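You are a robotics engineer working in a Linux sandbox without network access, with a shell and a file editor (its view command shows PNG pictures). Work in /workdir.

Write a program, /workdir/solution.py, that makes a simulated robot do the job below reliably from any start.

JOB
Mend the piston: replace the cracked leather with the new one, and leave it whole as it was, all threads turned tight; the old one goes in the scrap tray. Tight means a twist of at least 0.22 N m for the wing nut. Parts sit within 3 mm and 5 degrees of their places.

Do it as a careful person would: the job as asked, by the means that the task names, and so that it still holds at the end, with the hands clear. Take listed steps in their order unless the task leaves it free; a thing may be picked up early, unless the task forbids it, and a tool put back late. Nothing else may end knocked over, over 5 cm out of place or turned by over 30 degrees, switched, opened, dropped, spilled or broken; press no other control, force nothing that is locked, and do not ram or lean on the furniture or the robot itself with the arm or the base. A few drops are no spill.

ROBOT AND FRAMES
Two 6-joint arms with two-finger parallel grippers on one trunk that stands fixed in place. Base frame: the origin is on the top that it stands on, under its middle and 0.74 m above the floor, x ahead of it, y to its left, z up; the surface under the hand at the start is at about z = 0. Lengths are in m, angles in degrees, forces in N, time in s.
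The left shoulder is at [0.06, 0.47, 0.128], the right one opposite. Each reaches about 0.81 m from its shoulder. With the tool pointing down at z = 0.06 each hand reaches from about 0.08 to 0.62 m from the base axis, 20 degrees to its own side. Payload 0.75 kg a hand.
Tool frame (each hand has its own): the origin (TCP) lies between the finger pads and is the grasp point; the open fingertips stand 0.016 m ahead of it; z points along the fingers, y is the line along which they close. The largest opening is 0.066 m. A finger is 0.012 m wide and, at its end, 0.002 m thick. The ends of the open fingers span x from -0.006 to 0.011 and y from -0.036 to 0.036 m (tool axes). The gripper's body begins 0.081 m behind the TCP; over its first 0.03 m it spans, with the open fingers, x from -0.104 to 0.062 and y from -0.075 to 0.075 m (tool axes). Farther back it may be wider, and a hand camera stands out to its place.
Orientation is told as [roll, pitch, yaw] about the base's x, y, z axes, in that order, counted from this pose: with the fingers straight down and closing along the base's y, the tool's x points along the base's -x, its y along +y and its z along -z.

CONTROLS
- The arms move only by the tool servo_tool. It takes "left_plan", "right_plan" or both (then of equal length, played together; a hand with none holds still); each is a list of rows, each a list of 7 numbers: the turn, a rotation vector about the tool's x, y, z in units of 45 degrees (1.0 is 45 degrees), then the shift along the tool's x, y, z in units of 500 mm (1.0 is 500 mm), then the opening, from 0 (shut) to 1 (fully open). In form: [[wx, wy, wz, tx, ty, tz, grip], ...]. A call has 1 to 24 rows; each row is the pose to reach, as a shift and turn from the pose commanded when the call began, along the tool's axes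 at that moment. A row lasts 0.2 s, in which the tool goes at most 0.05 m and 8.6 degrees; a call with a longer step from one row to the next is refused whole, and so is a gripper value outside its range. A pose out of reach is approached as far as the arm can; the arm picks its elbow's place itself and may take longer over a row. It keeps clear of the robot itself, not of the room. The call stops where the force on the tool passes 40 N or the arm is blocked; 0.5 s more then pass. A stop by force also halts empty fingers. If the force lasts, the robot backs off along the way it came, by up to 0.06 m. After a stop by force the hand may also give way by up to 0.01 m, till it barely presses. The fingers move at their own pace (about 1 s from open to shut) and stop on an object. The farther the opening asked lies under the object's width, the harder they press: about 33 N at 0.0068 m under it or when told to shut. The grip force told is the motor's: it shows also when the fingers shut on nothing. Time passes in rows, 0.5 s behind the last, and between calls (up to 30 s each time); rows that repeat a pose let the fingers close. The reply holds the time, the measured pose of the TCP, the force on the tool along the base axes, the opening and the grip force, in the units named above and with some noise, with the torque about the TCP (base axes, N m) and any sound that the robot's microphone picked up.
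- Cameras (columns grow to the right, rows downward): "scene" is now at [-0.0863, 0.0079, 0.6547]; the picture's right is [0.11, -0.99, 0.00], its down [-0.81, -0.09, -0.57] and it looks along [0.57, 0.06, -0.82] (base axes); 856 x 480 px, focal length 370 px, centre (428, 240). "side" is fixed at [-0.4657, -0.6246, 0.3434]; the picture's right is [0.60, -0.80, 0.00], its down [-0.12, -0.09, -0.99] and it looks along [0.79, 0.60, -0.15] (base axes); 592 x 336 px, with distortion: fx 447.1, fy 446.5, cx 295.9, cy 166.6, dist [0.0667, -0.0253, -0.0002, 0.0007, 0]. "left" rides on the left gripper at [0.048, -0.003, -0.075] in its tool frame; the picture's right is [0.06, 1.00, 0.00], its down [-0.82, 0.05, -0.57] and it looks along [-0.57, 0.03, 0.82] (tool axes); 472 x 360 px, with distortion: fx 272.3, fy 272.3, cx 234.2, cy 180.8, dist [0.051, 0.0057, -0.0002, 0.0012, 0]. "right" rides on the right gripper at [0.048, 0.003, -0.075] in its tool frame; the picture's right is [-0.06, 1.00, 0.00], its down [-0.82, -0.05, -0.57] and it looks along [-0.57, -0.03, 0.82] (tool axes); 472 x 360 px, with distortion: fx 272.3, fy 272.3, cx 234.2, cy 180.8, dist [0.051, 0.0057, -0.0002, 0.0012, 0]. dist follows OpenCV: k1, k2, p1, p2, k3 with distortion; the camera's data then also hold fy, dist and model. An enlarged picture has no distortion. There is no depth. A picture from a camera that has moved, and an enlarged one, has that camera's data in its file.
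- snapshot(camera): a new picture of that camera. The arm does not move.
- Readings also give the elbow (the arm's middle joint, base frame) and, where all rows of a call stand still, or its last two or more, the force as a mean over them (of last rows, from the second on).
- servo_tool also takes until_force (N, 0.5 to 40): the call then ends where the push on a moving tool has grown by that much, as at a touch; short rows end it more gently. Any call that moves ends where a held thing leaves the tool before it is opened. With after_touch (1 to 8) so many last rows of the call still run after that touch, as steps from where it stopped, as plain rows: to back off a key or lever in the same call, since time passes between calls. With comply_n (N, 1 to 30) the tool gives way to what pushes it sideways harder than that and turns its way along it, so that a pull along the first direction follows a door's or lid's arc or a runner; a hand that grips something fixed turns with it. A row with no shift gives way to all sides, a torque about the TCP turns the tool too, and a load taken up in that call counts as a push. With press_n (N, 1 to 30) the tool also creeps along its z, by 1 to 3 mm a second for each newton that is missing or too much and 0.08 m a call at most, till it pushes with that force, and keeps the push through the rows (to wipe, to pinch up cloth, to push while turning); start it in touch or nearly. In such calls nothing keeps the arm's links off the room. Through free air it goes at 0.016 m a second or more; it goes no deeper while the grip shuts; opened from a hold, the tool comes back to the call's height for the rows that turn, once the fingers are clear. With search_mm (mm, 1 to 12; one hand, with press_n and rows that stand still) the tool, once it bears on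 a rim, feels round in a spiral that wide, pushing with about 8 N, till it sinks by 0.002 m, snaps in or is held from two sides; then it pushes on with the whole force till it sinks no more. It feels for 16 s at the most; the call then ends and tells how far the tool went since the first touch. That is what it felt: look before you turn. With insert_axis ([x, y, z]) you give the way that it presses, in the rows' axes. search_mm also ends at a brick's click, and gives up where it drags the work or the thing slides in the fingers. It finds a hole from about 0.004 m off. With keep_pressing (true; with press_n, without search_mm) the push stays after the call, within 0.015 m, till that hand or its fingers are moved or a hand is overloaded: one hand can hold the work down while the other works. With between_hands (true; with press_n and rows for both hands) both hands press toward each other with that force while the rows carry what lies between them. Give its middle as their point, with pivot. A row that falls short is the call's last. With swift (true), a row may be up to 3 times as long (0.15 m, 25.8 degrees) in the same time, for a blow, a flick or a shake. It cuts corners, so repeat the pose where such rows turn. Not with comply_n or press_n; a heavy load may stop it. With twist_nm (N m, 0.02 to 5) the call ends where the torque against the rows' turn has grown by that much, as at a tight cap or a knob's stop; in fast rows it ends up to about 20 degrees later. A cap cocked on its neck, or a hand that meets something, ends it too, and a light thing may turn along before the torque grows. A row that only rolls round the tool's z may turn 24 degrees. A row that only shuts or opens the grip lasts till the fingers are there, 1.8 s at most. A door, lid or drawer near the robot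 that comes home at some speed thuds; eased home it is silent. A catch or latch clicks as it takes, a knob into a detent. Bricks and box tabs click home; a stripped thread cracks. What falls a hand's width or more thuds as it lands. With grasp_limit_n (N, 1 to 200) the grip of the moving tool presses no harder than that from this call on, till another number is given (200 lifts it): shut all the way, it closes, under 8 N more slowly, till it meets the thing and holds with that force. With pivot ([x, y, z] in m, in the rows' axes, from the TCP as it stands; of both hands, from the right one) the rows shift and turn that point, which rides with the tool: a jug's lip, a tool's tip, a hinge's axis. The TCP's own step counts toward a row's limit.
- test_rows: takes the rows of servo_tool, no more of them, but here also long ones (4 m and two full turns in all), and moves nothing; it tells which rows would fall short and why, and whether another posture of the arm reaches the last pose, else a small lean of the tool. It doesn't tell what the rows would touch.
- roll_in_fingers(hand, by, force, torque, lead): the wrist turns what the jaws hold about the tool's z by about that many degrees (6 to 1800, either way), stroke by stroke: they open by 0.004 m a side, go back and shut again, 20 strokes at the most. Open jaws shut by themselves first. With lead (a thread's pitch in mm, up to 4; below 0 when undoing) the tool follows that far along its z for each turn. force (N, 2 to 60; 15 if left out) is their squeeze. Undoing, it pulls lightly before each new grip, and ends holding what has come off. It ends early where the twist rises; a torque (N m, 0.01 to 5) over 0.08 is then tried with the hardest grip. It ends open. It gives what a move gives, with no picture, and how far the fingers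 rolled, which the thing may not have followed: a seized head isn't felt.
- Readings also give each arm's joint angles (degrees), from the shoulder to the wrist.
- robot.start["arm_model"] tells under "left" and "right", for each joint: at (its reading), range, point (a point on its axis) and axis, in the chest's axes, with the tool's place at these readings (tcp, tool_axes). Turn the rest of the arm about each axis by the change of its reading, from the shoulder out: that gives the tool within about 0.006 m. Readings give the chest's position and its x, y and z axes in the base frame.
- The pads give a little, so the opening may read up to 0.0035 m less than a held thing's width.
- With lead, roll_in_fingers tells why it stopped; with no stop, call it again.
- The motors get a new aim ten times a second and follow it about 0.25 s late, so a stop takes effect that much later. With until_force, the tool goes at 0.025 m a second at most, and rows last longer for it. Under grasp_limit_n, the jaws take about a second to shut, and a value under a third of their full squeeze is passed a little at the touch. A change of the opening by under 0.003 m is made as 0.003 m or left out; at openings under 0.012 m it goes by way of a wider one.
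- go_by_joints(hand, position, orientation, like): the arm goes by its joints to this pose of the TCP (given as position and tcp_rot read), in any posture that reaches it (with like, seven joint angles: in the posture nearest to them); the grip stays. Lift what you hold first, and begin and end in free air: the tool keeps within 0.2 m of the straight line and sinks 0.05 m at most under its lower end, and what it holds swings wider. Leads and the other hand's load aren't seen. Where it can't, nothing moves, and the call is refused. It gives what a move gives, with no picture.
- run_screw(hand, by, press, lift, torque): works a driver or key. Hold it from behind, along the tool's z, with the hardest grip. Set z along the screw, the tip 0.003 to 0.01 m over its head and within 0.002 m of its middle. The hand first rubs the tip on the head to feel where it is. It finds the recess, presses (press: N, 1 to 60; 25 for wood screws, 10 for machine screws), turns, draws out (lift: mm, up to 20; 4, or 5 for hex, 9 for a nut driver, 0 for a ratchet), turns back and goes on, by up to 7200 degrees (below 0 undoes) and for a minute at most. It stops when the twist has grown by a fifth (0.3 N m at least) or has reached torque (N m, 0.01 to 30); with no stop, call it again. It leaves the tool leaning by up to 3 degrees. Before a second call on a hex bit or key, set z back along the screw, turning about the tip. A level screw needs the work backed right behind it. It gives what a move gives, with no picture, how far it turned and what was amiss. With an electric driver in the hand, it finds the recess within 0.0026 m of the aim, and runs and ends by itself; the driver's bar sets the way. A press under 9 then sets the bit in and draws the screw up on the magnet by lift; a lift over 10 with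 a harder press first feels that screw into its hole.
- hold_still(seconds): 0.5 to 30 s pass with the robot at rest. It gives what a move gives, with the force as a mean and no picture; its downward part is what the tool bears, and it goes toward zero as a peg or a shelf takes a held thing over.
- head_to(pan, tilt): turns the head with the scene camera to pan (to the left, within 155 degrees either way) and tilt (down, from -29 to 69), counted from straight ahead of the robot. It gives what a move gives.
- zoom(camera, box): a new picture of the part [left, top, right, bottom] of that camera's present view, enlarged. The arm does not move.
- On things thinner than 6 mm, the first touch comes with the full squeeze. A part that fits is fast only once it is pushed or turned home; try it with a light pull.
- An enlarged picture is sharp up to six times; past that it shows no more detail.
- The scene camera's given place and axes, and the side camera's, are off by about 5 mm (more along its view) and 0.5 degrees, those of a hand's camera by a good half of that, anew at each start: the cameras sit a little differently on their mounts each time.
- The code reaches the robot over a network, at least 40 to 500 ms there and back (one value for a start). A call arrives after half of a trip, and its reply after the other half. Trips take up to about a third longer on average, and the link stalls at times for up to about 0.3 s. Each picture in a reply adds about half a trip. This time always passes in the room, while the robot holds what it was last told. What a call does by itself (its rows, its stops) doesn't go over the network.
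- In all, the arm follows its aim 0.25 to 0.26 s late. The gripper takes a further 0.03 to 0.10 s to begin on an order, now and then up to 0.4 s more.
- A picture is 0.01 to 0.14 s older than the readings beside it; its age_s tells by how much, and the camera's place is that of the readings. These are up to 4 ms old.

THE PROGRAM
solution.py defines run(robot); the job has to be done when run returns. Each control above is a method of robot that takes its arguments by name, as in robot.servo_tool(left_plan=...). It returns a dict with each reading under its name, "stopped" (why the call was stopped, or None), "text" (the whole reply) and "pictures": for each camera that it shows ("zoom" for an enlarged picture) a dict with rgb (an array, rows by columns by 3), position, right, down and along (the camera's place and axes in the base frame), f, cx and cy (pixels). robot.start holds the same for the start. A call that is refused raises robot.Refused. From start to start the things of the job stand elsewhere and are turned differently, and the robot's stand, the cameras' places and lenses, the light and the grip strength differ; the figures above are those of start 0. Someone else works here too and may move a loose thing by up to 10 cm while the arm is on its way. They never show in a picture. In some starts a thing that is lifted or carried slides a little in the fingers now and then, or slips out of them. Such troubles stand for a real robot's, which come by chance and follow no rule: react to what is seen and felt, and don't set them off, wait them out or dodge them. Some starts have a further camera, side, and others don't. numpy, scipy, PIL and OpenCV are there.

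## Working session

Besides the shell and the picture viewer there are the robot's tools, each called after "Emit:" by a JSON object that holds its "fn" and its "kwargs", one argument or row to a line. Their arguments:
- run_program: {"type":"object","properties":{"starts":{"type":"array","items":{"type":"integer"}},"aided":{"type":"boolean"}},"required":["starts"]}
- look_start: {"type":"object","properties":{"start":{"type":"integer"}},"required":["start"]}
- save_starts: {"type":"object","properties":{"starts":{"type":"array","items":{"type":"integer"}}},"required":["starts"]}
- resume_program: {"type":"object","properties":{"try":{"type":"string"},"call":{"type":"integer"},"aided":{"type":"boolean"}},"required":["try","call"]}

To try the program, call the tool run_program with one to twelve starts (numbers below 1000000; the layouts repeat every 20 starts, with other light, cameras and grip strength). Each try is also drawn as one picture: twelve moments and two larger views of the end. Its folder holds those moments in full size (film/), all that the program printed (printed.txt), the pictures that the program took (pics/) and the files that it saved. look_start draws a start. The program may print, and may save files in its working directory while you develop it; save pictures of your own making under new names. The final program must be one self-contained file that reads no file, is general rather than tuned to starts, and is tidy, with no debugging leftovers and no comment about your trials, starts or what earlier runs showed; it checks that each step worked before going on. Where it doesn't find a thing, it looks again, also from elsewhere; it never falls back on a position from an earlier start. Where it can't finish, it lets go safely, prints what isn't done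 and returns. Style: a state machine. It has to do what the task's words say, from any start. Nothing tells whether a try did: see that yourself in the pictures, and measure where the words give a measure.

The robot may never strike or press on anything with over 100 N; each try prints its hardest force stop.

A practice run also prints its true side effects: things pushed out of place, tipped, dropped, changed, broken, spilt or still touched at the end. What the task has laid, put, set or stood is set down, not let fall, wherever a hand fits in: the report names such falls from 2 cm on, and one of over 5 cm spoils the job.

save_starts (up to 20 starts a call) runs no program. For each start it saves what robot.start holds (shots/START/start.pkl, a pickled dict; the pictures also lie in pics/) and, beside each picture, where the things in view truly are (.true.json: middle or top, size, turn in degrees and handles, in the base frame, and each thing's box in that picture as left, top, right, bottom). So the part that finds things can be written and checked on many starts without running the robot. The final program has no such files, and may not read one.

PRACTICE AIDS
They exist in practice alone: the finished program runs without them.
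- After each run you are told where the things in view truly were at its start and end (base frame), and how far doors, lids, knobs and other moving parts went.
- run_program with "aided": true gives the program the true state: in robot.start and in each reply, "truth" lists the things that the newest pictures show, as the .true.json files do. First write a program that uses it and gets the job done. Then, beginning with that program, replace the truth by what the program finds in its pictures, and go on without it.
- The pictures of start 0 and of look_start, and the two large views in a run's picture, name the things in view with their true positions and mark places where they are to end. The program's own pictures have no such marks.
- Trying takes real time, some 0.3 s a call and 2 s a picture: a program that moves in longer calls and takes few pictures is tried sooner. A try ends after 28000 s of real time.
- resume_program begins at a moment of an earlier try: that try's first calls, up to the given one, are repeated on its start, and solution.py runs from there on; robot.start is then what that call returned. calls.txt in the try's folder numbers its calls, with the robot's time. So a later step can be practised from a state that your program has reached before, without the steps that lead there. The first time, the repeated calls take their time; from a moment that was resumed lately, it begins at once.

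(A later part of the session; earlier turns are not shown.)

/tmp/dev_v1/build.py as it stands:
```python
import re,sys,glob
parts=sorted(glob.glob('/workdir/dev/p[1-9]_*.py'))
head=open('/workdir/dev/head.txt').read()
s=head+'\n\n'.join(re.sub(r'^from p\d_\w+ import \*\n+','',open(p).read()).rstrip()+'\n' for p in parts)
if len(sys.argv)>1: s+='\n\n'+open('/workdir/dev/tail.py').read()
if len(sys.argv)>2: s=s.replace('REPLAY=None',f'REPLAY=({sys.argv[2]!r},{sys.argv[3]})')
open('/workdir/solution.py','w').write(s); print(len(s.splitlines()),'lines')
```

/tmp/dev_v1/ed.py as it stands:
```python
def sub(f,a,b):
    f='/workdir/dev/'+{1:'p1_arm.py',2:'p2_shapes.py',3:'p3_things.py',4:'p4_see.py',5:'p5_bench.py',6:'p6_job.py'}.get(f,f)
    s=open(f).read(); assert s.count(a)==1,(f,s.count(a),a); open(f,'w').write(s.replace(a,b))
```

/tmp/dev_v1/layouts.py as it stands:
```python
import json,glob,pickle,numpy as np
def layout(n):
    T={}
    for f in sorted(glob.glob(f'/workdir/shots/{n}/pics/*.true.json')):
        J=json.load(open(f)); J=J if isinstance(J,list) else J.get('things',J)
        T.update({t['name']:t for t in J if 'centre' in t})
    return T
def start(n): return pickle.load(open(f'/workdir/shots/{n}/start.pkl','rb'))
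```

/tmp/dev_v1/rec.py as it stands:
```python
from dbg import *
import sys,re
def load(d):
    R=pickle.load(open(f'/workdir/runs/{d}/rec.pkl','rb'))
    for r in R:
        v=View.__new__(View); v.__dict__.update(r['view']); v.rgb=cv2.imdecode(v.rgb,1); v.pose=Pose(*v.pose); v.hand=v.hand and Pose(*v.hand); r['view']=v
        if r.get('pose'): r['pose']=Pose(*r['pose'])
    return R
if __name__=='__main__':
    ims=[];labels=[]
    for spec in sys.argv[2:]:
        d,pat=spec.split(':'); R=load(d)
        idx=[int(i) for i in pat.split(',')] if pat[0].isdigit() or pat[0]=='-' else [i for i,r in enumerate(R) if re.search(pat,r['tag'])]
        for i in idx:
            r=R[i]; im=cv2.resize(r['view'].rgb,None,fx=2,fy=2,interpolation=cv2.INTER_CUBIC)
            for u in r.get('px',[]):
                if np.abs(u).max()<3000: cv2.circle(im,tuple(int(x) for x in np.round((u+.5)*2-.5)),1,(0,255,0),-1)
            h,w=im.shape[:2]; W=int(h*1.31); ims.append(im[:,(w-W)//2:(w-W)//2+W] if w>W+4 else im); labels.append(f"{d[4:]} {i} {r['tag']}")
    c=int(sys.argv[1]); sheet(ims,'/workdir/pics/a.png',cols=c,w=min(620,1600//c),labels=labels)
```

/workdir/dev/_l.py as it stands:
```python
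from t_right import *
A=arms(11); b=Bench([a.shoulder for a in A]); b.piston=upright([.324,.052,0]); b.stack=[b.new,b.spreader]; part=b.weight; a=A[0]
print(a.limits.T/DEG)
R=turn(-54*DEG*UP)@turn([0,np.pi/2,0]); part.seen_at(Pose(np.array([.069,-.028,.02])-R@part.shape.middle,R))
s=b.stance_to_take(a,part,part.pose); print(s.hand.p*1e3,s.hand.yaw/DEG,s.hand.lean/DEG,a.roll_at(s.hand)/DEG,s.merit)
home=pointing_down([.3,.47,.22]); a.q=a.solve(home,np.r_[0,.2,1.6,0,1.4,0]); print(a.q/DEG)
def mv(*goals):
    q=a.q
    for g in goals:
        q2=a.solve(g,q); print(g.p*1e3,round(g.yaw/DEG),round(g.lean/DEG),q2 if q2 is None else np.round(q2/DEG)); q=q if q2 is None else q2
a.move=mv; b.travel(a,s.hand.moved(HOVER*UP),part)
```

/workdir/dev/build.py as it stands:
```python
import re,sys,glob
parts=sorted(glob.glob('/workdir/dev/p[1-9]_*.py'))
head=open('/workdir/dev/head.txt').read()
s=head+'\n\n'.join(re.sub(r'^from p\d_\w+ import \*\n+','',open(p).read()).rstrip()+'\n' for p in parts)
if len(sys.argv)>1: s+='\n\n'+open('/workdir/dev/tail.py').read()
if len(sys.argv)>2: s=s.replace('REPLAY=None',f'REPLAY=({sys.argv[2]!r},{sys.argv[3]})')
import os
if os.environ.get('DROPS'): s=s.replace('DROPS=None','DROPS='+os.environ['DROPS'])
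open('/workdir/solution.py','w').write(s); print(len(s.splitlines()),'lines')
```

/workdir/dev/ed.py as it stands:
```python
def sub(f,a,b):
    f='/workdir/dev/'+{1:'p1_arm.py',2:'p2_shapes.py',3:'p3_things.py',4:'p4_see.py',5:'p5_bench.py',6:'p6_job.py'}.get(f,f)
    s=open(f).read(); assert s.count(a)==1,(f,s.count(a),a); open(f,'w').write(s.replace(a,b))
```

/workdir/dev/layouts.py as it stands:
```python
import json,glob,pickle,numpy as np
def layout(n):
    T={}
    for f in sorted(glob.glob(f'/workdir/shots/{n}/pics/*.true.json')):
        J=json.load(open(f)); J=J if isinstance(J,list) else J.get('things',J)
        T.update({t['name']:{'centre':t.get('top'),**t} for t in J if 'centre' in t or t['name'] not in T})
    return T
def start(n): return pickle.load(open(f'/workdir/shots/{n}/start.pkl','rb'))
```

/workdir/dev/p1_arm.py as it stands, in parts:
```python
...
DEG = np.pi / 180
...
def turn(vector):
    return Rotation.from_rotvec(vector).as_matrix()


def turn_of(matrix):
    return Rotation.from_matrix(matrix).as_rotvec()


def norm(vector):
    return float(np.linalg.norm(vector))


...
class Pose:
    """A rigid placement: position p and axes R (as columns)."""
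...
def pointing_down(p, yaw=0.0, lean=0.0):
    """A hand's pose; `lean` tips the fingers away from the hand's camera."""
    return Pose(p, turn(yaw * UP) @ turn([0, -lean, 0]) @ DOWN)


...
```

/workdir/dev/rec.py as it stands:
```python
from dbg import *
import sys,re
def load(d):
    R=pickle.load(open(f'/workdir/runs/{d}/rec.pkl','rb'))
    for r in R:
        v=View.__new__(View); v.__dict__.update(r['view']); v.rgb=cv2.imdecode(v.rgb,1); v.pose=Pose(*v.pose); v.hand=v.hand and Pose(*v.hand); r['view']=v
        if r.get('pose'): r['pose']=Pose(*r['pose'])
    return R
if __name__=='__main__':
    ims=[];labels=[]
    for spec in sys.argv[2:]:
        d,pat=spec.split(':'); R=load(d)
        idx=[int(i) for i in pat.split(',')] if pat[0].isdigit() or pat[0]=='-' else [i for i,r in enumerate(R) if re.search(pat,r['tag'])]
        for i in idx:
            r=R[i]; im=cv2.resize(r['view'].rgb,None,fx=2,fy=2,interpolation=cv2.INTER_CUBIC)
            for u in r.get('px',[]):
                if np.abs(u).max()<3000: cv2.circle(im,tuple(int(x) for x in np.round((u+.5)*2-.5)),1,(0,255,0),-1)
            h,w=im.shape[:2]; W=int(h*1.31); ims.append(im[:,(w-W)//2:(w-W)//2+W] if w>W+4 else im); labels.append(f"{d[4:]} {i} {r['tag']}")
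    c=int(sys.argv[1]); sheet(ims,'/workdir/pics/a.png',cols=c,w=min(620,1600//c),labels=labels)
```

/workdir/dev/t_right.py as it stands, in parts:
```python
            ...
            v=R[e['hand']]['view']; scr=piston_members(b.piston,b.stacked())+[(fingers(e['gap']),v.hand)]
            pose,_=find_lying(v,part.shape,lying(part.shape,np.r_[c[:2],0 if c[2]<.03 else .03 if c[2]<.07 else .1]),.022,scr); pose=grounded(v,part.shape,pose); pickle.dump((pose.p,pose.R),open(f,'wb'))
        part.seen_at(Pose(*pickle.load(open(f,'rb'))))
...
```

```bash
cd /workdir/dev; cat > _e.py <<'E'
from ed import sub
sub(5,'''        length = norm((goal.p - start.p)[:2])
        shares = np.linspace(0, 1, int(max(length / 0.025, abs(swing) / (7 * DEG))) + 2)
        way = [pointing_down(start.p + share * (goal.p - start.p), start.yaw + share * swing) for share in shares]
        way, shares = [start] + way + [goal], np.r_[0, shares, 1]
        heights = []
''','''        length = norm((goal.p - start.p)[:2])
        tilts = np.array([turn_of(pointing_down(end.p, end.yaw).R.T @ end.R) for end in (start, goal)])
        shares = np.linspace(0, 1, int(max(length / 0.025, max(abs(swing), norm(tilts[1] - tilts[0])) / (7 * DEG))) + 2)
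        leans = np.maximum(1 - np.c_[shares, 1 - shares] * max(1, length / 0.15), 0) @ tilts
        way = [pointing_down(start.p + share * (goal.p - start.p), start.yaw + share * swing) * Pose(R=turn(lean))
               for share, lean in zip(shares, leans)]
        heights, self.last_goal = [], goal
''')
sub(5,'''        self.mishaps = []       # the hands' poses when something went wrong
''','''        self.last_goal = Pose()
        self.mishaps = []       # where a hand was bound when something went wrong
''')
sub(6,'''        for arm in self.arms:
            bench.mishaps.append(arm.pose)
''','''        bench.mishaps.append(bench.last_goal)
        for arm in self.arms:
''')
E
python3 _e.py; python3 _l.py | cut -c1-130 | awk 'NR>20'; sed -i 's/pose=grounded(v,part.shape,pose)/pose=resting(v,part.shape,pose,scr[:-1])/' t_right.py; cat t_plan.py | head -70
```

```text
[143.87 117.28 123.54] -38 0 [ 77.   4. 105.   0.  71.  39.]
[134.11  95.23 117.11] -40 1 [ 79.   8. 101.   1.  71.  38.]
[124.36  73.19 110.68] -42 5 [79. 14. 94.  3. 76. 36.]
[114.6   51.14 104.25] -45 9 [80. 20. 86.  5. 81. 34.]
[104.84  29.1  100.96] -47 13 [81. 27. 77.  7. 87. 33.]
[ 95.08   7.05 102.53] -49 17 [82. 34. 66.  9. 95. 32.]
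[ 85.32 -14.99 102.53] -52 21 [ 83.  43.  51.  11. 104.  32.]
[ 75.46 -36.1  102.53] -54 25 [ 84.  55.  28.  14. 118.  34.]
[ 75.57 -37.04  72.1 ] -54 25 [ 84.  55.  35.  13. 112.  32.]
import sys,time,io,contextlib,traceback
from p6_job import *
import p6_job as J
from layouts import *
np.set_printoptions(precision=3,suppress=True,linewidth=200)
class Rob:
    class Refused(Exception): pass
W={}
def follow(self,path,free):
    b=W['job'].bench; pts=hull(self,self.gap); W['last']=self.load or W.get('last')
    for q in path:
        p=self.true_at(q)[0]
        if norm((p.p-b.piston.p)[:2])>.02:
            c=b.clearance(p.out(pts),W.get('but') or W['last'])
            if c<W['clear'][0]: W['clear']=(round(float(c),4),W['state'],self.side,p.p)
    self.q=path[-1].copy(); self.aim=self.q.copy()
def roll(self,angle,rise=0,pace=0,rest=0,**o):
    self.q=self.q+np.r_[0,0,0,0,0,self.sense*angle]; self.torque=np.array([0,0,.6 if W['job'].bench.nut_height<=.1061 and angle<=0 else 0.])
def jaws(self,o): self.grip=float(np.clip(o/OPEN,0,1)); self.gap=o or self.span
Arm.follow=follow; Arm.roll=roll; Arm.jaws=jaws; Arm.slacken=lambda s:None
Arm.grips=lambda s:s.grip==0
def press(self,goal,step=0):
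    self.move(goal); return .004
Arm.press=press
class Sim(Job):
    def try_sight(s,arm,spread=None): return [0.]*6
    def calibrate(s,arm):
        p=s.bench.piston; yaw=arm.bearing(p.p); s.bench.travel(arm,arm.within_reach(pointing_down(upright(p.p,yaw).out([-.05,0,.21]),yaw))); arm.calibrated=True
    def look_in_hand(s,arm): return True
    def see_nut(s): return upright(s.bench.on_rod(s.bench.nut_height).p,W['nutyaw'])
    def nut_lifts(s): return True
    def still_there(s,arm,part,stance):
        W['but']=part
        if stance.cost>0: W['notes'].append(f'{part.name[:3]}{arm.side[0]}:{stance.cost*1e3:.0f}')
        return True
    def see_tray(s,arm): pass
    def fetch(s):
        b=s.bench; part=b.old if not b.in_tray(b.old.pose) else b.mended[len(b.stack)]
        if W['shove'] and part.name not in W['shoved']:
            W['shoved'].append(part.name); rng=W['rng']
            for _ in range(200):
                a=rng.uniform(0,7); p=part.pose.moved(rng.uniform(.04,.1)*np.array([np.cos(a),np.sin(a),0]),rng.uniform(-.3,.3)*UP)
                if b.clearance((p.p+.01*UP)[None],part)>part.radius+.001 and not np.all(np.abs(b.tray.into(p.p)[:2])<[.07,.055]) and p.p[0]>0: part.pose=p; break
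        W['part']=part
        return Job.fetch(s)
def sim(n,seed):
    r=Rob(); r.start=start(n); T=layout(n); job=Sim(r); b=job.bench; rng=np.random.default_rng(seed)
    W.clear(); W.update(job=job,clear=(1,),notes=[],shove=seed>0,shoved=[],rng=rng,nutyaw=rng.uniform(0,3.14))
    b.piston=upright([*T['wing nut']['centre'][:2],0]); b.tray=upright([*T['scrap tray']['centre'][:2],0],T['scrap tray']['yaw']*DEG)
    if 'piston leaflet' in T:
        t=T['piston leaflet']; y=(t['yaw']+90)*DEG; b.leaflet=upright([*t['centre'][:2],0],y)*Pose([-.096,0,0])
    b.new.pose=upright([*T['new leather']['centre'][:2],0]); job.lookout.survey=lambda c:[]
    J.hand_view=lambda *a:type('V',(),{'screens':[]}); J.matches=lambda v,s,g,*a:[(1,b.piston if s is ROD_END else b.tray)]; J.refine=lambda v,s,p,*a:(p,1.)
    state=job.survey; k=0; t0=time.time()
    try:
        while state:
            W['state']=state.__name__; W['but']=None; state=state(); k+=1; assert k<90,'loop'
        res='ok' if not job.undone() else str(job.undone())
    except Exception as e: res=f"FAIL {W['state']} {e!r} {[x.name for x in traceback.extract_tb(e.__traceback__)][1:]} {W.get('part') and W['part'].pose and W['part'].pose.p} piston {b.piston.p}"
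    return res,k,W['clear'],sorted(set(W['notes'])),round(time.time()-t0)
if __name__=='__main__':
    for seed in eval(sys.argv[2]):
        for n in eval(sys.argv[1]):
            r=sim(n,seed*100+n if seed else 0)
            if r[0]!='ok' or r[2][0]<.001: print(n,seed,*r,flush=True)
```

```bash
cd /workdir/dev; export OMP_NUM_THREADS=1 OPENBLAS_NUM_THREADS=1; sed -i 's/^Arm.press=press/Arm.press=press; Job.ease_onto_thread=lambda *a:None/' t_plan.py; (timeout 550 python3 t_plan.py "range(20)" "range(0,2)" > /tmp/plan.txt 2>&1 &) ; timeout 560 python3 t_search.py 031 h 2>&1 | grep -v '^$' | awk '!/TRUE/ || $0 ~ /ev 0\.[01]/' | cut -c1-120; cat /tmp/plan.txt
```

```text
031/11#72 weight false share 0.84 ev 0.05 tilt 90/114 err [241.  57.  89.] [306.  35. 108.]
031/11#78 weight false share 0.56 ev 0.06 tilt 90/152 err [ 198. -138.   -4.] [ 263. -160.   15.]
031/11#135 weight false share 0.55 ev 0.05 tilt 90/165 err [ 199. -136.   -8.] [ 264. -158.   11.]
031/11#140 weight false share 0.53 ev 0.03 tilt 90/85 err [ 208. -145.    1.] [ 273. -167.   20.]
031/11#145 weight false share 0.53 ev 0.03 tilt 90/76 err [ 203. -137.    2.] [ 268. -159.   21.]
031/12#83 new leath false share 0.73 ev 0.20 tilt 180/80 err [-118.  157.   46.] [252. 188.  55.]
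031/15#49 spreader false share 0.76 ev 0.02 tilt 0/159 err [-53. -50.  43.] [294. 142.  86.]
031/15#68 weight false share 0.69 ev 0.03 tilt 138/146 err [-156. -164.   88.] [303. 139. 106.]
031/5#130 spreader false share 0.54 ev 0.04 tilt 26/172 err [ -19. -380.   -7.] [ 408. -263.   14.]
031/5#131 spreader false share 0.53 ev 0.03 tilt 26/110 err [   0. -386.   -4.] [ 427. -269.   17.]
0 0 FAIL unscrew Trouble('the fingers have not got the wing nut') ['unscrew', 'grip_nut', 'close_on'] None piston [0.27 0.05 0.  ] 2 (0.0479, 'unscrew', 'left', array([0.26 , 0.07 , 0.208])) [] 0
1 0 FAIL unscrew Trouble('the fingers have not got the wing nut') ['unscrew', 'grip_nut', 'close_on'] None piston [0.32 0.05 0.  ] 2 (0.0479, 'unscrew', 'left', array([0.308, 0.069, 0.208])) [] 0
2 0 FAIL unscrew Trouble('the fingers have not got the wing nut') ['unscrew', 'grip_nut', 'close_on'] None piston [0.32 0.1  0.  ] 2 (0.0479, 'unscrew', 'left', array([0.307, 0.118, 0.208])) [] 0
3 0 FAIL unscrew Trouble('the fingers have not got the wing nut') ['unscrew', 'grip_nut', 'close_on'] None piston [0.32 0.05 0.  ] 2 (0.0479, 'unscrew', 'left', array([0.308, 0.069, 0.208])) [] 0
4 0 FAIL unscrew Trouble('the fingers have not got the wing nut') ['unscrew', 'grip_nut', 'close_on'] None piston [0.27 0.   0.  ] 2 (0.0479, 'unscrew', 'left', array([0.261, 0.02 , 0.208])) [] 0
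5 0 FAIL unscrew Trouble('the fingers have not got the wing nut') ['unscrew', 'grip_nut', 'close_on'] None piston [0.32 0.   0.  ] 2 (0.0479, 'unscrew', 'left', array([0.309, 0.019, 0.208])) [] 0
6 0 FAIL unscrew Trouble('the fingers have not got the wing nut') ['unscrew', 'grip_nut', 'close_on'] None piston [0.17 0.15 0.  ] 2 (0.0479, 'unscrew', 'left', array([0.163, 0.171, 0.208])) [] 0
7 0 FAIL unscrew Trouble('the fingers have not got the wing nut') ['unscrew', 'grip_nut', 'close_on'] None piston [0.22 0.   0.  ] 2 (0.0479, 'unscrew', 'left', array([0.213, 0.021, 0.208])) [] 0
8 0 FAIL unscrew Trouble('the fingers have not got the wing nut') ['unscrew', 'grip_nut', 'close_on'] None piston [0.27 0.15 0.  ] 2 (0.0479, 'unscrew', 'left', array([0.258, 0.169, 0.208])) [] 0
9 0 FAIL unscrew Trouble('the fingers have not got the wing nut') ['unscrew', 'grip_nut', 'close_on'] None piston [0.27 0.   0.  ] 2 (0.0479, 'unscrew', 'left', array([0.261, 0.02 , 0.208])) [] 0
10 0 FAIL unscrew Trouble('the fingers have not got the wing nut') ['unscrew', 'grip_nut', 'close_on'] None piston [0.27 0.1  0.  ] 2 (0.0479, 'unscrew', 'left', array([0.259, 0.119, 0.208])) [] 0
11 0 FAIL unscrew Trouble('the fingers have not got the wing nut') ['unscrew', 'grip_nut', 'close_on'] None piston [0.32 0.05 0.  ] 2 (0.0479, 'unscrew', 'left', array([0.308, 0.069, 0.208])) [] 0
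12 0 FAIL unscrew Trouble('the fingers have not got the wing nut') ['unscrew', 'grip_nut', 'close_on'] None piston [0.22 0.15 0.  ] 2 (0.0479, 'unscrew', 'left', array([0.21 , 0.17 , 0.208])) [] 0
13 0 FAIL unscrew Trouble('the fingers have not got the wing nut') ['unscrew', 'grip_nut', 'close_on'] None piston [0.32 0.05 0.  ] 2 (0.0479, 'unscrew', 'left', array([0.308, 0.069, 0.208])) [] 0
14 0 FAIL unscrew Trouble('the fingers have not got the wing nut') ['unscrew', 'grip_nut', 'close_on'] None piston [0.27 0.   0.  ] 2 (0.0479, 'unscrew', 'left', array([0.261, 0.02 , 0.208])) [] 0
15 0 FAIL unscrew Trouble('the fingers have not got the wing nut') ['unscrew', 'grip_nut', 'close_on'] None piston [0.32 0.15 0.  ] 2 (0.0479, 'unscrew', 'left', array([0.306, 0.167, 0.208])) [] 0
16 0 FAIL unscrew Trouble('the fingers have not got the wing nut') ['unscrew', 'grip_nut', 'close_on'] None piston [0.22 0.05 0.  ] 2 (0.0479, 'unscrew', 'left', array([0.212, 0.071, 0.208])) [] 0
17 0 FAIL unscrew Trouble('the fingers have not got the wing nut') ['unscrew', 'grip_nut', 'close_on'] None piston [0.27 0.   0.  ] 2 (0.0479, 'unscrew', 'left', array([0.261, 0.02 , 0.208])) [] 0
18 0 FAIL unscrew Trouble('the fingers have not got the wing nut') ['unscrew', 'grip_nut', 'close_on'] None piston [0.27 0.   0.  ] 2 (0.0479, 'unscrew', 'left', array([0.261, 0.02 , 0.208])) [] 0
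19 0 FAIL unscrew Trouble('the fingers have not got the wing nut') ['unscrew', 'grip_nut', 'close_on'] None piston [0.32 0.05 0.  ] 2 (0.0479, 'unscrew', 'left', array([0.308, 0.069, 0.208])) [] 0
0 1 FAIL unscrew Trouble('the fingers have not got the wing nut') ['unscrew', 'grip_nut', 'close_on'] None piston [0.27 0.05 0.  ] 2 (0.0479, 'unscrew', 'left', array([0.26 , 0.07 , 0.208])) [] 0
1 1 FAIL unscrew Trouble('the fingers have not got the wing nut') ['unscrew', 'grip_nut', 'close_on'] None piston [0.32 0.05 0.  ] 2 (0.0479, 'unscrew', 'left', array([0.308, 0.069, 0.208])) [] 0
2 1 FAIL unscrew Trouble('the fingers have not got the wing nut') ['unscrew', 'grip_nut', 'close_on'] None piston [0.32 0.1  0.  ] 2 (0.0479, 'unscrew', 'left', array([0.307, 0.118, 0.208])) [] 0
3 1 FAIL unscrew Trouble('the fingers have not got the wing nut') ['unscrew', 'grip_nut', 'close_on'] None piston [0.32 0.05 0.  ] 2 (0.0479, 'unscrew', 'left', array([0.308, 0.069, 0.208])) [] 0
4 1 FAIL unscrew Trouble('the fingers have not got the wing nut') ['unscrew', 'grip_nut', 'close_on'] None piston [0.27 0.   0.  ] 2 (0.0479, 'unscrew', 'left', array([0.261, 0.02 , 0.208])) [] 0
5 1 FAIL unscrew Trouble('the fingers have not got the wing nut') ['unscrew', 'grip_nut', 'close_on'] None piston [0.32 0.   0.  ] 2 (0.0479, 'unscrew', 'left', array([0.309, 0.019, 0.208])) [] 0
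6 1 FAIL unscrew Trouble('the fingers have not got the wing nut') ['unscrew', 'grip_nut', 'close_on'] None piston [0.17 0.15 0.  ] 2 (0.0479, 'unscrew', 'left', array([0.163, 0.171, 0.208])) [] 0
7 1 FAIL unscrew Trouble('the fingers have not got the wing nut') ['unscrew', 'grip_nut', 'close_on'] None piston [0.22 0.   0.  ] 2 (0.0479, 'unscrew', 'left', array([0.213, 0.021, 0.208])) [] 0
8 1 FAIL unscrew Trouble('the fingers have not got the wing nut') ['unscrew', 'grip_nut', 'close_on'] None piston [0.27 0.15 0.  ] 2 (0.0479, 'unscrew', 'left', array([0.258, 0.169, 0.208])) [] 0
9 1 FAIL unscrew Trouble('the fingers have not got the wing nut') ['unscrew', 'grip_nut', 'close_on'] None piston [0.27 0.   0.  ] 2 (0.0479, 'unscrew', 'left', array([0.261, 0.02 , 0.208])) [] 0
10 1 FAIL unscrew Trouble('the fingers have not got the wing nut') ['unscrew', 'grip_nut', 'close_on'] None piston [0.27 0.1  0.  ] 2 (0.0479, 'unscrew', 'left', array([0.259, 0.119, 0.208])) [] 0
11 1 FAIL unscrew Trouble('the fingers have not got the wing nut') ['unscrew', 'grip_nut', 'close_on'] None piston [0.32 0.05 0.  ] 2 (0.0479, 'unscrew', 'left', array([0.308, 0.069, 0.208])) [] 0
12 1 FAIL unscrew Trouble('the fingers have not got the wing nut') ['unscrew', 'grip_nut', 'close_on'] None piston [0.22 0.15 0.  ] 2 (0.0479, 'unscrew', 'left', array([0.21 , 0.17 , 0.208])) [] 0
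13 1 FAIL unscrew Trouble('the fingers have not got the wing nut') ['unscrew', 'grip_nut', 'close_on'] None piston [0.32 0.05 0.  ] 2 (0.0479, 'unscrew', 'left', array([0.308, 0.069, 0.208])) [] 0
14 1 FAIL unscrew Trouble('the fingers have not got the wing nut') ['unscrew', 'grip_nut', 'close_on'] None piston [0.27 0.   0.  ] 2 (0.0479, 'unscrew', 'left', array([0.261, 0.02 , 0.208])) [] 0
15 1 FAIL unscrew Trouble('the fingers have not got the wing nut') ['unscrew', 'grip_nut', 'close_on'] None piston [0.32 0.15 0.  ] 2 (0.0479, 'unscrew', 'left', array([0.306, 0.167, 0.208])) [] 0
16 1 FAIL unscrew Trouble('the fingers have not got the wing nut') ['unscrew', 'grip_nut', 'close_on'] None piston [0.22 0.05 0.  ] 2 (0.0479, 'unscrew', 'left', array([0.212, 0.071, 0.208])) [] 0
17 1 FAIL unscrew Trouble('the fingers have not got the wing nut') ['unscrew', 'grip_nut', 'close_on'] None piston [0.27 0.   0.  ] 2 (0.0479, 'unscrew', 'left', array([0.261, 0.02 , 0.208])) [] 0
18 1 FAIL unscrew Trouble('the fingers have not got the wing nut') ['unscrew', 'grip_nut', 'close_on'] None piston [0.27 0.   0.  ] 2 (0.0479, 'unscrew', 'left', array([0.261, 0.02 , 0.208])) [] 0
19 1 FAIL unscrew Trouble('the fingers have not got the wing nut') ['unscrew', 'grip_nut', 'close_on'] None piston [0.32 0.05 0.  ] 2 (0.0479, 'unscrew', 'left', array([0.308, 0.069, 0.208])) [] 0
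```

```bash
cd /workdir/dev; export OMP_NUM_THREADS=1 OPENBLAS_NUM_THREADS=1; sed -i 's/^    def nut_lifts(s): return True/    def nut_lifts(s): return True\n    def close_on(s,arm,part,span): arm.span=span; Job.close_on(s,arm,part,span)/' t_plan.py; (timeout 550 python3 t_plan.py "range(10)" "range(0,3)" > /tmp/plan.txt 2>&1 &) ; timeout 560 python3 t_plan.py "range(10,20)" "range(0,3)" | head -5 | cut -c1-250; sleep 15; head -5 /tmp/plan.txt | cut -c1-250
```

```text
(no output)
```

```bash
cd /workdir/dev; DROPS="{'wing nut':1,'weight':1,'spreader':1,'cracked leather':1,'new leather':1,'p':.4}" python3 build.py d
```

```text
1987 lines
```

Emit:
{"fn": "run_program", "kwargs": {
  "starts": [5,11,12,16,17,18,19,1],
  "aided": true
}}

```text
start 5: the program ran to its end; ended at 1236 s after 619 calls; force stops 0; side effects: none; picture: runs/032_start5/film.png
truly, at the start (base frame, m): new leather middle [0.407, 0.064, 0.009], turned 50.0 degrees; brass spreader middle [0.32, 0.0, 0.079], turned -90.0 degrees; iron valve weight middle [0.32, 0.0, 0.099], turned -90.0 degrees; wing nut middle [0.32, 0.0, 0.12], turned -90.0 degrees; cracked leather middle [0.32, 0.0, 0.071], turned -90.0 degrees; scrap tray top [0.417, -0.264, 0.004], turned -79.0 degrees; scrap tray middle [0.417, -0.264, 0.013], turned -79.0 degrees; piston leaflet middle [0.628, 0.121, 0.133], turned -100.0 degrees
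truly, at the end (base frame, m): new leather middle [0.32, -0.001, 0.071], turned -5.0 degrees; brass spreader middle [0.321, -0.001, 0.079], turned 41.0 degrees; iron valve weight middle [0.32, -0.001, 0.099], turned 107.0 degrees; wing nut middle [0.32, 0.0, 0.12], turned 5.0 degrees; cracked leather middle [0.417, -0.263, 0.013], turned -39.0 degrees; scrap tray top [0.417, -0.264, 0.004], turned -79.0 degrees; scrap tray middle [0.417, -0.264, 0.013], turned -79.0 degrees
Trouble: the weight has left the left hand
Trouble: the cracked leather has left the right hand
Trouble: the new leather has left the left hand
Trouble: the spreader has left the left hand
Trouble: the wing nut has left the left hand
Trouble: the wing nut has left the left hand
The piston is mended.

start 11: the program ran to its end; ended at 905 s after 453 calls; force stops 0; side effects: none; picture: runs/032_start11/film.png
truly, at the start (base frame, m): new leather middle [0.436, 0.249, 0.009], turned 50.0 degrees; brass spreader middle [0.32, 0.05, 0.079], turned -90.0 degrees; iron valve weight middle [0.32, 0.05, 0.099], turned -90.0 degrees; wing nut middle [0.32, 0.05, 0.12], turned -90.0 degrees; cracked leather middle [0.32, 0.05, 0.071], turned -90.0 degrees; scrap tray top [0.267, -0.154, 0.004], turned -99.0 degrees; scrap tray middle [0.267, -0.154, 0.013], turned -99.0 degrees; piston leaflet middle [0.642, -0.031, 0.133], turned -76.0 degrees
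truly, at the end (base frame, m): new leather middle [0.321, 0.05, 0.071], turned 88.0 degrees; brass spreader middle [0.32, 0.051, 0.079], turned -90.0 degrees; iron valve weight middle [0.32, 0.051, 0.099], turned -61.0 degrees; wing nut middle [0.32, 0.05, 0.12], turned 166.0 degrees; cracked leather middle [0.267, -0.154, 0.013], turned 108.0 degrees; scrap tray top [0.267, -0.154, 0.004], turned -99.0 degrees; scrap tray middle [0.267, -0.154, 0.013], turned -99.0 degrees
Trouble: the wing nut has left the left hand
Trouble: the weight has left the left hand
The piston is mended.

start 12: the program ran to its end; ended at 945 s after 522 calls; force stops 0; side effects: none; picture: runs/032_start12/film.png
truly, at the start (base frame, m): new leather middle [0.263, 0.043, 0.009], turned -68.0 degrees; brass spreader middle [0.22, 0.15, 0.079], turned -90.0 degrees; iron valve weight middle [0.22, 0.15, 0.099], turned -90.0 degrees; wing nut middle [0.22, 0.15, 0.12], turned -90.0 degrees; cracked leather middle [0.22, 0.15, 0.071], turned -90.0 degrees; scrap tray top [0.247, -0.115, 0.004], turned -64.0 degrees; piston leaflet middle [0.482, 0.225, 0.133], turned -85.0 degrees
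truly, at the end (base frame, m): new leather middle [0.221, 0.15, 0.071], turned 31.0 degrees; brass spreader middle [0.221, 0.15, 0.079], turned -64.0 degrees; iron valve weight middle [0.221, 0.149, 0.099], turned -90.0 degrees; wing nut middle [0.22, 0.15, 0.12], turned 7.0 degrees; cracked leather middle [0.245, -0.113, 0.013], turned 112.0 degrees; scrap tray top [0.247, -0.115, 0.004], turned -64.0 degrees; piston leaflet middle [0.483, 0.226, 0.133], turned -85.0 degrees; scrap tray middle [0.247, -0.115, 0.013], turned -64.0 degrees
Trouble: the spreader has left the left hand
Trouble: the cracked leather has left the right hand
Trouble: the new leather has left the left hand
Trouble: the spreader has left the left hand
Trouble: the wing nut has left the left hand
The piston is mended.

start 16: the program ran to its end; ended at 1179 s after 523 calls; force stops 0; side effects: none; picture: runs/032_start16/film.png
truly, at the start (base frame, m): new leather middle [0.149, 0.227, 0.009], turned -78.0 degrees; brass spreader middle [0.22, 0.05, 0.079], turned -90.0 degrees; iron valve weight middle [0.22, 0.05, 0.099], turned -90.0 degrees; wing nut middle [0.22, 0.05, 0.12], turned -90.0 degrees; cracked leather middle [0.22, 0.05, 0.071], turned -90.0 degrees; scrap tray top [0.18, -0.267, 0.004], turned -109.0 degrees; piston leaflet middle [0.546, 0.128, 0.133], turned -74.0 degrees; scrap tray middle [0.18, -0.267, 0.013], turned -109.0 degrees
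truly, at the end (base frame, m): new leather middle [0.149, 0.227, 0.009], turned -78.0 degrees; brass spreader middle [-0.034, 0.16, 0.013], turned -152.0 degrees; iron valve weight middle [0.338, 0.12, 0.007], turned -136.0 degrees; wing nut middle [0.27, 0.2, 0.014], turned -29.0 degrees; cracked leather middle [0.22, 0.051, 0.071], turned -127.0 degrees; scrap tray top [0.18, -0.267, 0.004], turned -109.0 degrees; scrap tray middle [0.18, -0.267, 0.013], turned -109.0 degrees; piston leaflet middle [0.292, -0.236, 0.042], turned -26.0 degrees
Trouble: the wing nut has left the left hand
Trouble: the weight has left the left hand
Trouble: the spreader has left the left hand
Trouble: the spreader is not found
Trouble: the fingers have not got the spreader
Trouble: the scrap tray is not found
Trouble: the scrap tray is not found
Trouble: the scrap tray is not found
Trouble: the scrap tray is not found
Trouble: the scrap tray is not found
Trouble: the scrap tray is not found
Trouble: the scrap tray is not found
Trouble: the scrap tray is not found
Trouble: the scrap tray is not found
Trouble: the scrap tray is not found
Trouble: the scrap tray is not found
Not done: the new leather is not on the piston; the spreader is not on the piston; the weight is not on the piston; the wing nut is not on the piston; the cracked leather is not in the tray; the wing nut is not tight

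start 17: the program ran to its end; ended at 1093 s after 609 calls; force stops 0; side effects: none; picture: runs/032_start17/film.png
truly, at the start (base frame, m): new leather middle [0.123, 0.088, 0.009], turned -57.0 degrees; brass spreader middle [0.27, 0.0, 0.079], turned -90.0 degrees; iron valve weight middle [0.27, 0.0, 0.099], turned -90.0 degrees; wing nut middle [0.27, 0.0, 0.12], turned -90.0 degrees; cracked leather middle [0.27, 0.0, 0.071], turned -90.0 degrees; scrap tray top [0.231, -0.215, 0.004], turned -76.0 degrees; scrap tray middle [0.231, -0.215, 0.013], turned -76.0 degrees; piston leaflet middle [0.59, -0.02, 0.133], turned -106.0 degrees
truly, at the end (base frame, m): new leather middle [0.271, 0.001, 0.071], turned 173.0 degrees; brass spreader middle [0.269, 0.001, 0.079], turned 8.0 degrees; iron valve weight middle [0.27, 0.0, 0.099], turned -79.0 degrees; wing nut middle [0.27, 0.0, 0.12], turned -55.0 degrees; cracked leather middle [0.23, -0.214, 0.013], turned -156.0 degrees; scrap tray top [0.231, -0.215, 0.004], turned -76.0 degrees; scrap tray middle [0.231, -0.215, 0.013], turned -76.0 degrees
Trouble: the wing nut has left the left hand
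Trouble: the cracked leather has left the left hand
Trouble: the new leather has left the left hand
Trouble: the spreader has left the left hand
Trouble: the weight is not where it was
The piston is mended.

start 18: the program ran to its end; ended at 850 s after 502 calls; force stops 0; side effects: none; picture: runs/032_start18/film.png
truly, at the start (base frame, m): new leather middle [0.14, 0.016, 0.009], turned 51.0 degrees; brass spreader middle [0.27, 0.0, 0.079], turned -90.0 degrees; iron valve weight middle [0.27, 0.0, 0.099], turned -90.0 degrees; wing nut middle [0.27, 0.0, 0.12], turned -90.0 degrees; cracked leather middle [0.27, 0.0, 0.071], turned -90.0 degrees; scrap tray top [0.22, -0.199, 0.004], turned -123.0 degrees; scrap tray middle [0.22, -0.199, 0.013], turned -123.0 degrees; piston leaflet middle [0.603, 0.043, 0.133], turned -106.0 degrees
truly, at the end (base frame, m): new leather middle [0.27, -0.001, 0.071], turned 119.0 degrees; brass spreader middle [0.27, 0.001, 0.079], turned -78.0 degrees; iron valve weight middle [0.271, -0.001, 0.099], turned -122.0 degrees; wing nut middle [0.27, 0.0, 0.12], turned 3.0 degrees; cracked leather middle [0.222, -0.195, 0.013], turned -58.0 degrees; scrap tray top [0.22, -0.199, 0.004], turned -123.0 degrees; scrap tray middle [0.22, -0.199, 0.013], turned -123.0 degrees
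Trouble: the cracked leather has left the left hand
Trouble: the spreader has left the left hand
Trouble: the weight has left the left hand
Trouble: the wing nut has left the left hand
The piston is mended.

start 19: the program ran to its end; ended at 748 s after 419 calls; force stops 0; side effects: none; picture: runs/032_start19/film.png
truly, at the start (base frame, m): new leather middle [0.378, 0.227, 0.009], turned 171.0 degrees; brass spreader middle [0.32, 0.05, 0.079], turned -90.0 degrees; iron valve weight middle [0.32, 0.05, 0.099], turned -90.0 degrees; wing nut middle [0.32, 0.05, 0.12], turned -90.0 degrees; cracked leather middle [0.32, 0.05, 0.071], turned -90.0 degrees; scrap tray top [0.327, -0.23, 0.004], turned -68.0 degrees; scrap tray middle [0.327, -0.23, 0.013], turned -68.0 degrees; piston leaflet middle [0.63, -0.063, 0.133], turned -102.0 degrees
truly, at the end (base frame, m): new leather middle [0.32, 0.05, 0.071], turned -156.0 degrees; brass spreader middle [0.319, 0.05, 0.079], turned -88.0 degrees; iron valve weight middle [0.32, 0.049, 0.099], turned -90.0 degrees; wing nut middle [0.32, 0.05, 0.12], turned -8.0 degrees; cracked leather middle [0.328, -0.232, 0.013], turned 63.0 degrees; scrap tray top [0.327, -0.23, 0.004], turned -68.0 degrees; scrap tray middle [0.327, -0.23, 0.013], turned -68.0 degrees
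Trouble: the wing nut has left the left hand
Trouble: the cracked leather has left the left hand
The piston is mended.

start 1: the program ran to its end; ended at 874 s after 510 calls; force stops 0; side effects: none; picture: runs/032_start1/film.png
truly, at the start (base frame, m): new leather middle [0.367, 0.173, 0.009], turned 31.0 degrees; brass spreader middle [0.32, 0.05, 0.079], turned -90.0 degrees; iron valve weight middle [0.32, 0.05, 0.099], turned -90.0 degrees; wing nut middle [0.32, 0.05, 0.12], turned -90.0 degrees; cracked leather middle [0.32, 0.05, 0.071], turned -90.0 degrees; scrap tray top [0.456, -0.225, 0.004], turned -91.0 degrees; scrap tray middle [0.456, -0.225, 0.013], turned -91.0 degrees; piston leaflet middle [0.654, 0.119, 0.133], turned -106.0 degrees
truly, at the end (base frame, m): new leather middle [0.321, 0.05, 0.071], turned 155.0 degrees; brass spreader middle [0.321, 0.05, 0.079], turned -103.0 degrees; iron valve weight middle [0.32, 0.049, 0.099], turned 167.0 degrees; wing nut middle [0.32, 0.05, 0.12], turned 12.0 degrees; cracked leather middle [0.457, -0.225, 0.013], turned 116.0 degrees; scrap tray top [0.456, -0.225, 0.004], turned -91.0 degrees; scrap tray middle [0.456, -0.225, 0.013], turned -91.0 degrees
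Trouble: the weight has left the left hand
Trouble: the new leather has left the left hand
Trouble: the spreader has left the left hand
Trouble: the wing nut has left the left hand
The piston is mended.
```

```bash
cd /workdir/dev; grep -E "DROP|true|TROUBLE|lying|LEAF|right (l|r)|shut|!F|!!" /workdir/runs/032_start16/log.txt | awk '/DROP spreader/{p=1} p' | sed -E 's/ +/ /g' | cut -c1-140 | uniq | head -64
```

```text
526 DROP spreader 3 call 209
530 TROUBLE Trouble('the spreader has left the left hand') call 209 ['park:1424', 'set_down:1790', 'travel:1163', 'move:317', 'follow:295']
531 shut left [163.3 83.1 144.1] yaw -24 lean 0.4 q6 50 0.0
539 true brass spreader [-34. 160. 13.] -152.0 0
539 #53 refine LEAFLET [455.9 92. 1.2] 16.4 1.0
539 #57 lying SPREADER scene [677.7 -91.7 -0.3] [751. -70.4 -2.2] tilt 107 yaw -62 0.4 6s
539 #58 lying SPREADER scene [262.9 163.5 -0.3] [292.6 181. -17.3] tilt 125 yaw -82 0.39 8s
539 #59 lying SPREADER scene [583.9 496.5 -0.3] [551.5 522.4 14.3] tilt 71 yaw 112 0.44 8s
539 #60 lying SPREADER scene [643.8 468.6 -0.3] [689.2 453.2 18.3] tilt 97 yaw 17 0.35 6s
539 #61 lying SPREADER scene [695.6 179.4 -0.3] [688. 155.3 26.3] tilt 91 yaw 105 0.38 6s
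539 #62 lying SPREADER scene [266.1 48.9 -0.3] [244.4 47.7 15.7] tilt 162 yaw 51 0.0 3s
539 #63 lying SPREADER scene [249.8 46.7 29.7] [233.7 50.9 60.5] tilt 138 yaw 50 0.65 4s
539 #64 lying SPREADER scene [220.3 41.8 99.7] [182.5 35.9 144.6] tilt 170 yaw 13 0.6 6s
603 #65 lying SPREADER hand [677.7 -91.7 -0.3] [ 715.2 -149.8 11.2] tilt 149 yaw -29 0.6 6s
614 #66 lying SPREADER hand [262.9 163.5 -0.3] [269.9 189.5 7.9] tilt 168 yaw 68 0.36 7s
630 #67 lying SPREADER hand [583.9 496.5 -0.3] [561.6 525.9 4.3] tilt 151 yaw 141 0.27 5s
640 #68 lying SPREADER hand [643.8 468.6 -0.3] [660. 455. 11.7] tilt 111 yaw -29 0.26 6s
653 true piston leaflet [502. 73. 133.] -66.0 0
653 #69 lying SPREADER hand [695.6 179.4 -0.3] [710.5 194.3 26. ] tilt 151 yaw 163 0.3 6s
666 true iron valve weight [338. 120. 7.] -136.0 0
666 true piston leaflet [322. 7. 95.] -77.0 91
666 #70 lying SPREADER hand [266.1 48.9 -0.3] [273.8 42.5 18.6] tilt 142 yaw -3 0.03 6s
675 #71 lying SPREADER hand [249.8 46.7 29.7] [271.1 47.7 48.4] tilt 142 yaw -0 0.03 6s
686 #72 lying SPREADER hand [220.3 41.8 99.7] [190.4 44.8 116.7] tilt 145 yaw -102 0.12 7s
686 TROUBLE Trouble('the spreader is not found') call 255 ['survey:1371']
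699 #75 refine LEAFLET [ 769.6 -400.8 -0.2] -0.8 0.41
699 #105 lying CUP scene [695.6 -8. -0.3] [691.8 -38.7 19.4] tilt 39 yaw -0 0.49 4s
699 #106 lying CUP scene [ 338.7 -269.2 -0.3] [ 334.4 -293. 36.9] tilt 56 yaw -0 0.46 5s
699 #107 lying CUP scene [410.5 131.6 -0.3] [390.9 141. 32.8] tilt 87 yaw 104 0.66 4s
699 #108 lying CUP scene [225. 203.4 -0.3] [239.8 226.4 28.9] tilt 108 yaw -88 0.62 4s
699 #109 lying CUP scene [458.3 -87.7 -0.3] [ 428.1 -104.6 44.2] tilt 73 yaw -81 0.54 5s
699 #110 lying CUP scene [214.8 41. -0.3] [198.9 13.6 10.6] tilt 114 yaw 180 0.48 3s
699 #111 lying CUP scene [200.9 39.2 29.7] [219.3 53.2 10.1] tilt 53 yaw -36 0.48 5s
699 #112 lying CUP scene [281.4 50.1 -0.3] [232. 43. 48.2] tilt 135 yaw -158 0.34 3s
699 #113 lying CUP scene [264.4 47.8 29.7] [223.7 42.1 66.8] tilt 174 yaw -135 0.46 4s
699 #114 lying CUP scene [220.3 41.8 99.7] [186.7 6.3 124.4] tilt 63 yaw 17 0.41 5s
785 true piston leaflet [ 360. -105. 86.] -83.0 95
785 #115 lying SPREADER hand [695.6 -8. -0.3] [742.3 -16.1 13.2] tilt 153 yaw -45 0.33 5s
797 true piston leaflet [ 288. -244. 42.] -42.0 118
797 #116 lying SPREADER hand [ 338.7 -269.2 -0.3] [ 346.7 -222.9 18.2] tilt 147 yaw -21 0.0 6s
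809 #117 lying SPREADER hand [225. 203.4 -0.3] [266.6 194.2 4.8] tilt 160 yaw 67 0.42 6s
822 #118 lying SPREADER hand [458.3 -87.7 -0.3] [ 460.4 -127.6 21.9] tilt 143 yaw -118 0.31 5s
834 #119 lying SPREADER hand [581.9 303.1 -0.3] [561.1 283.1 27.9] tilt 88 yaw -1 0.38 5s
846 #120 lying SPREADER hand [266.1 48.9 -0.3] [243.9 44.5 16.6] tilt 118 yaw 30 0.82 4s
853 #121 lying SPREADER hand [249.8 46.7 29.7] [237.9 39.7 48.8] tilt 143 yaw -8 0.59 4s
862 #122 lying SPREADER hand [220.3 41.8 99.7] [217.2 49.1 101.3] tilt 178 yaw -60 0.78 5s
872 #123 lying NUT hand [ 597.9 -372.9 -0.3] [ 592.4 -358.1 13.5] tilt 66 yaw 20 0.3 19s
898 #124 lying NUT hand [578. 225.3 -0.3] [552.2 209.4 12.3] tilt 82 yaw -0 0.36 19s
922 #125 lying NUT hand [524.1 -89.7 -0.3] [ 541.6 -102.8 18.9] tilt 124 yaw 180 0.43 18s
945 #126 lying NUT hand [282.9 -43.9 -0.3] [293.6 -16.9 5.8] tilt 68 yaw 42 0.3 18s
968 true piston leaflet [ 292. -236. 42.] -26.0 118
968 #127 lying NUT hand [ 61.5 -229.3 -0.3] [ 73.8 -190.9 24.6] tilt 94 yaw -178 0.3 19s
994 #128 lying NUT hand [264.7 187.6 -0.3] [269.6 192.9 14.8] tilt 1 yaw 103 0.8 19s
994 right left lean -35 span 41.4 open 64 pinch 17 left 93 merit -26
1020 #129 lying SPREADER hand [214.7 54.3 123.5] [221.7 41.8 103.4] tilt 176 yaw -35 0.8 1s
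1020 right left lean -35 span 41.1 open 64 pinch 18 left 91 merit -23
1026 #130 lying SPREADER hand [220.9 42.4 104.2] [222.9 40. 92.6] tilt 177 yaw -47 0.83 1s
1029 #131 lying SPREADER hand [222.4 40.5 93.5] [223.7 40.6 88.9] tilt 178 yaw -58 0.84 1s
1039 shut left [235.6 38.4 93.2] yaw -21 lean 37.7 q6 39 0.011
1039 TROUBLE Trouble('the fingers have not got the spreader') call 371 ['fetch:1457', 'close_on:1748']
1040 shut left [235.6 38.3 93.2] yaw -21 lean 37.7 q6 39 0.011
1051 #133 refine LEAFLET [ 769.1 -416.1 -0.2] 0.8 0.42
1051 TROUBLE Trouble('the scrap tray is not found') call 391 ['survey:1365', 'survey:1213']
1051 #140 refine LEAFLET [ 768. -402.1 -0.1] 0.0 0.44
```

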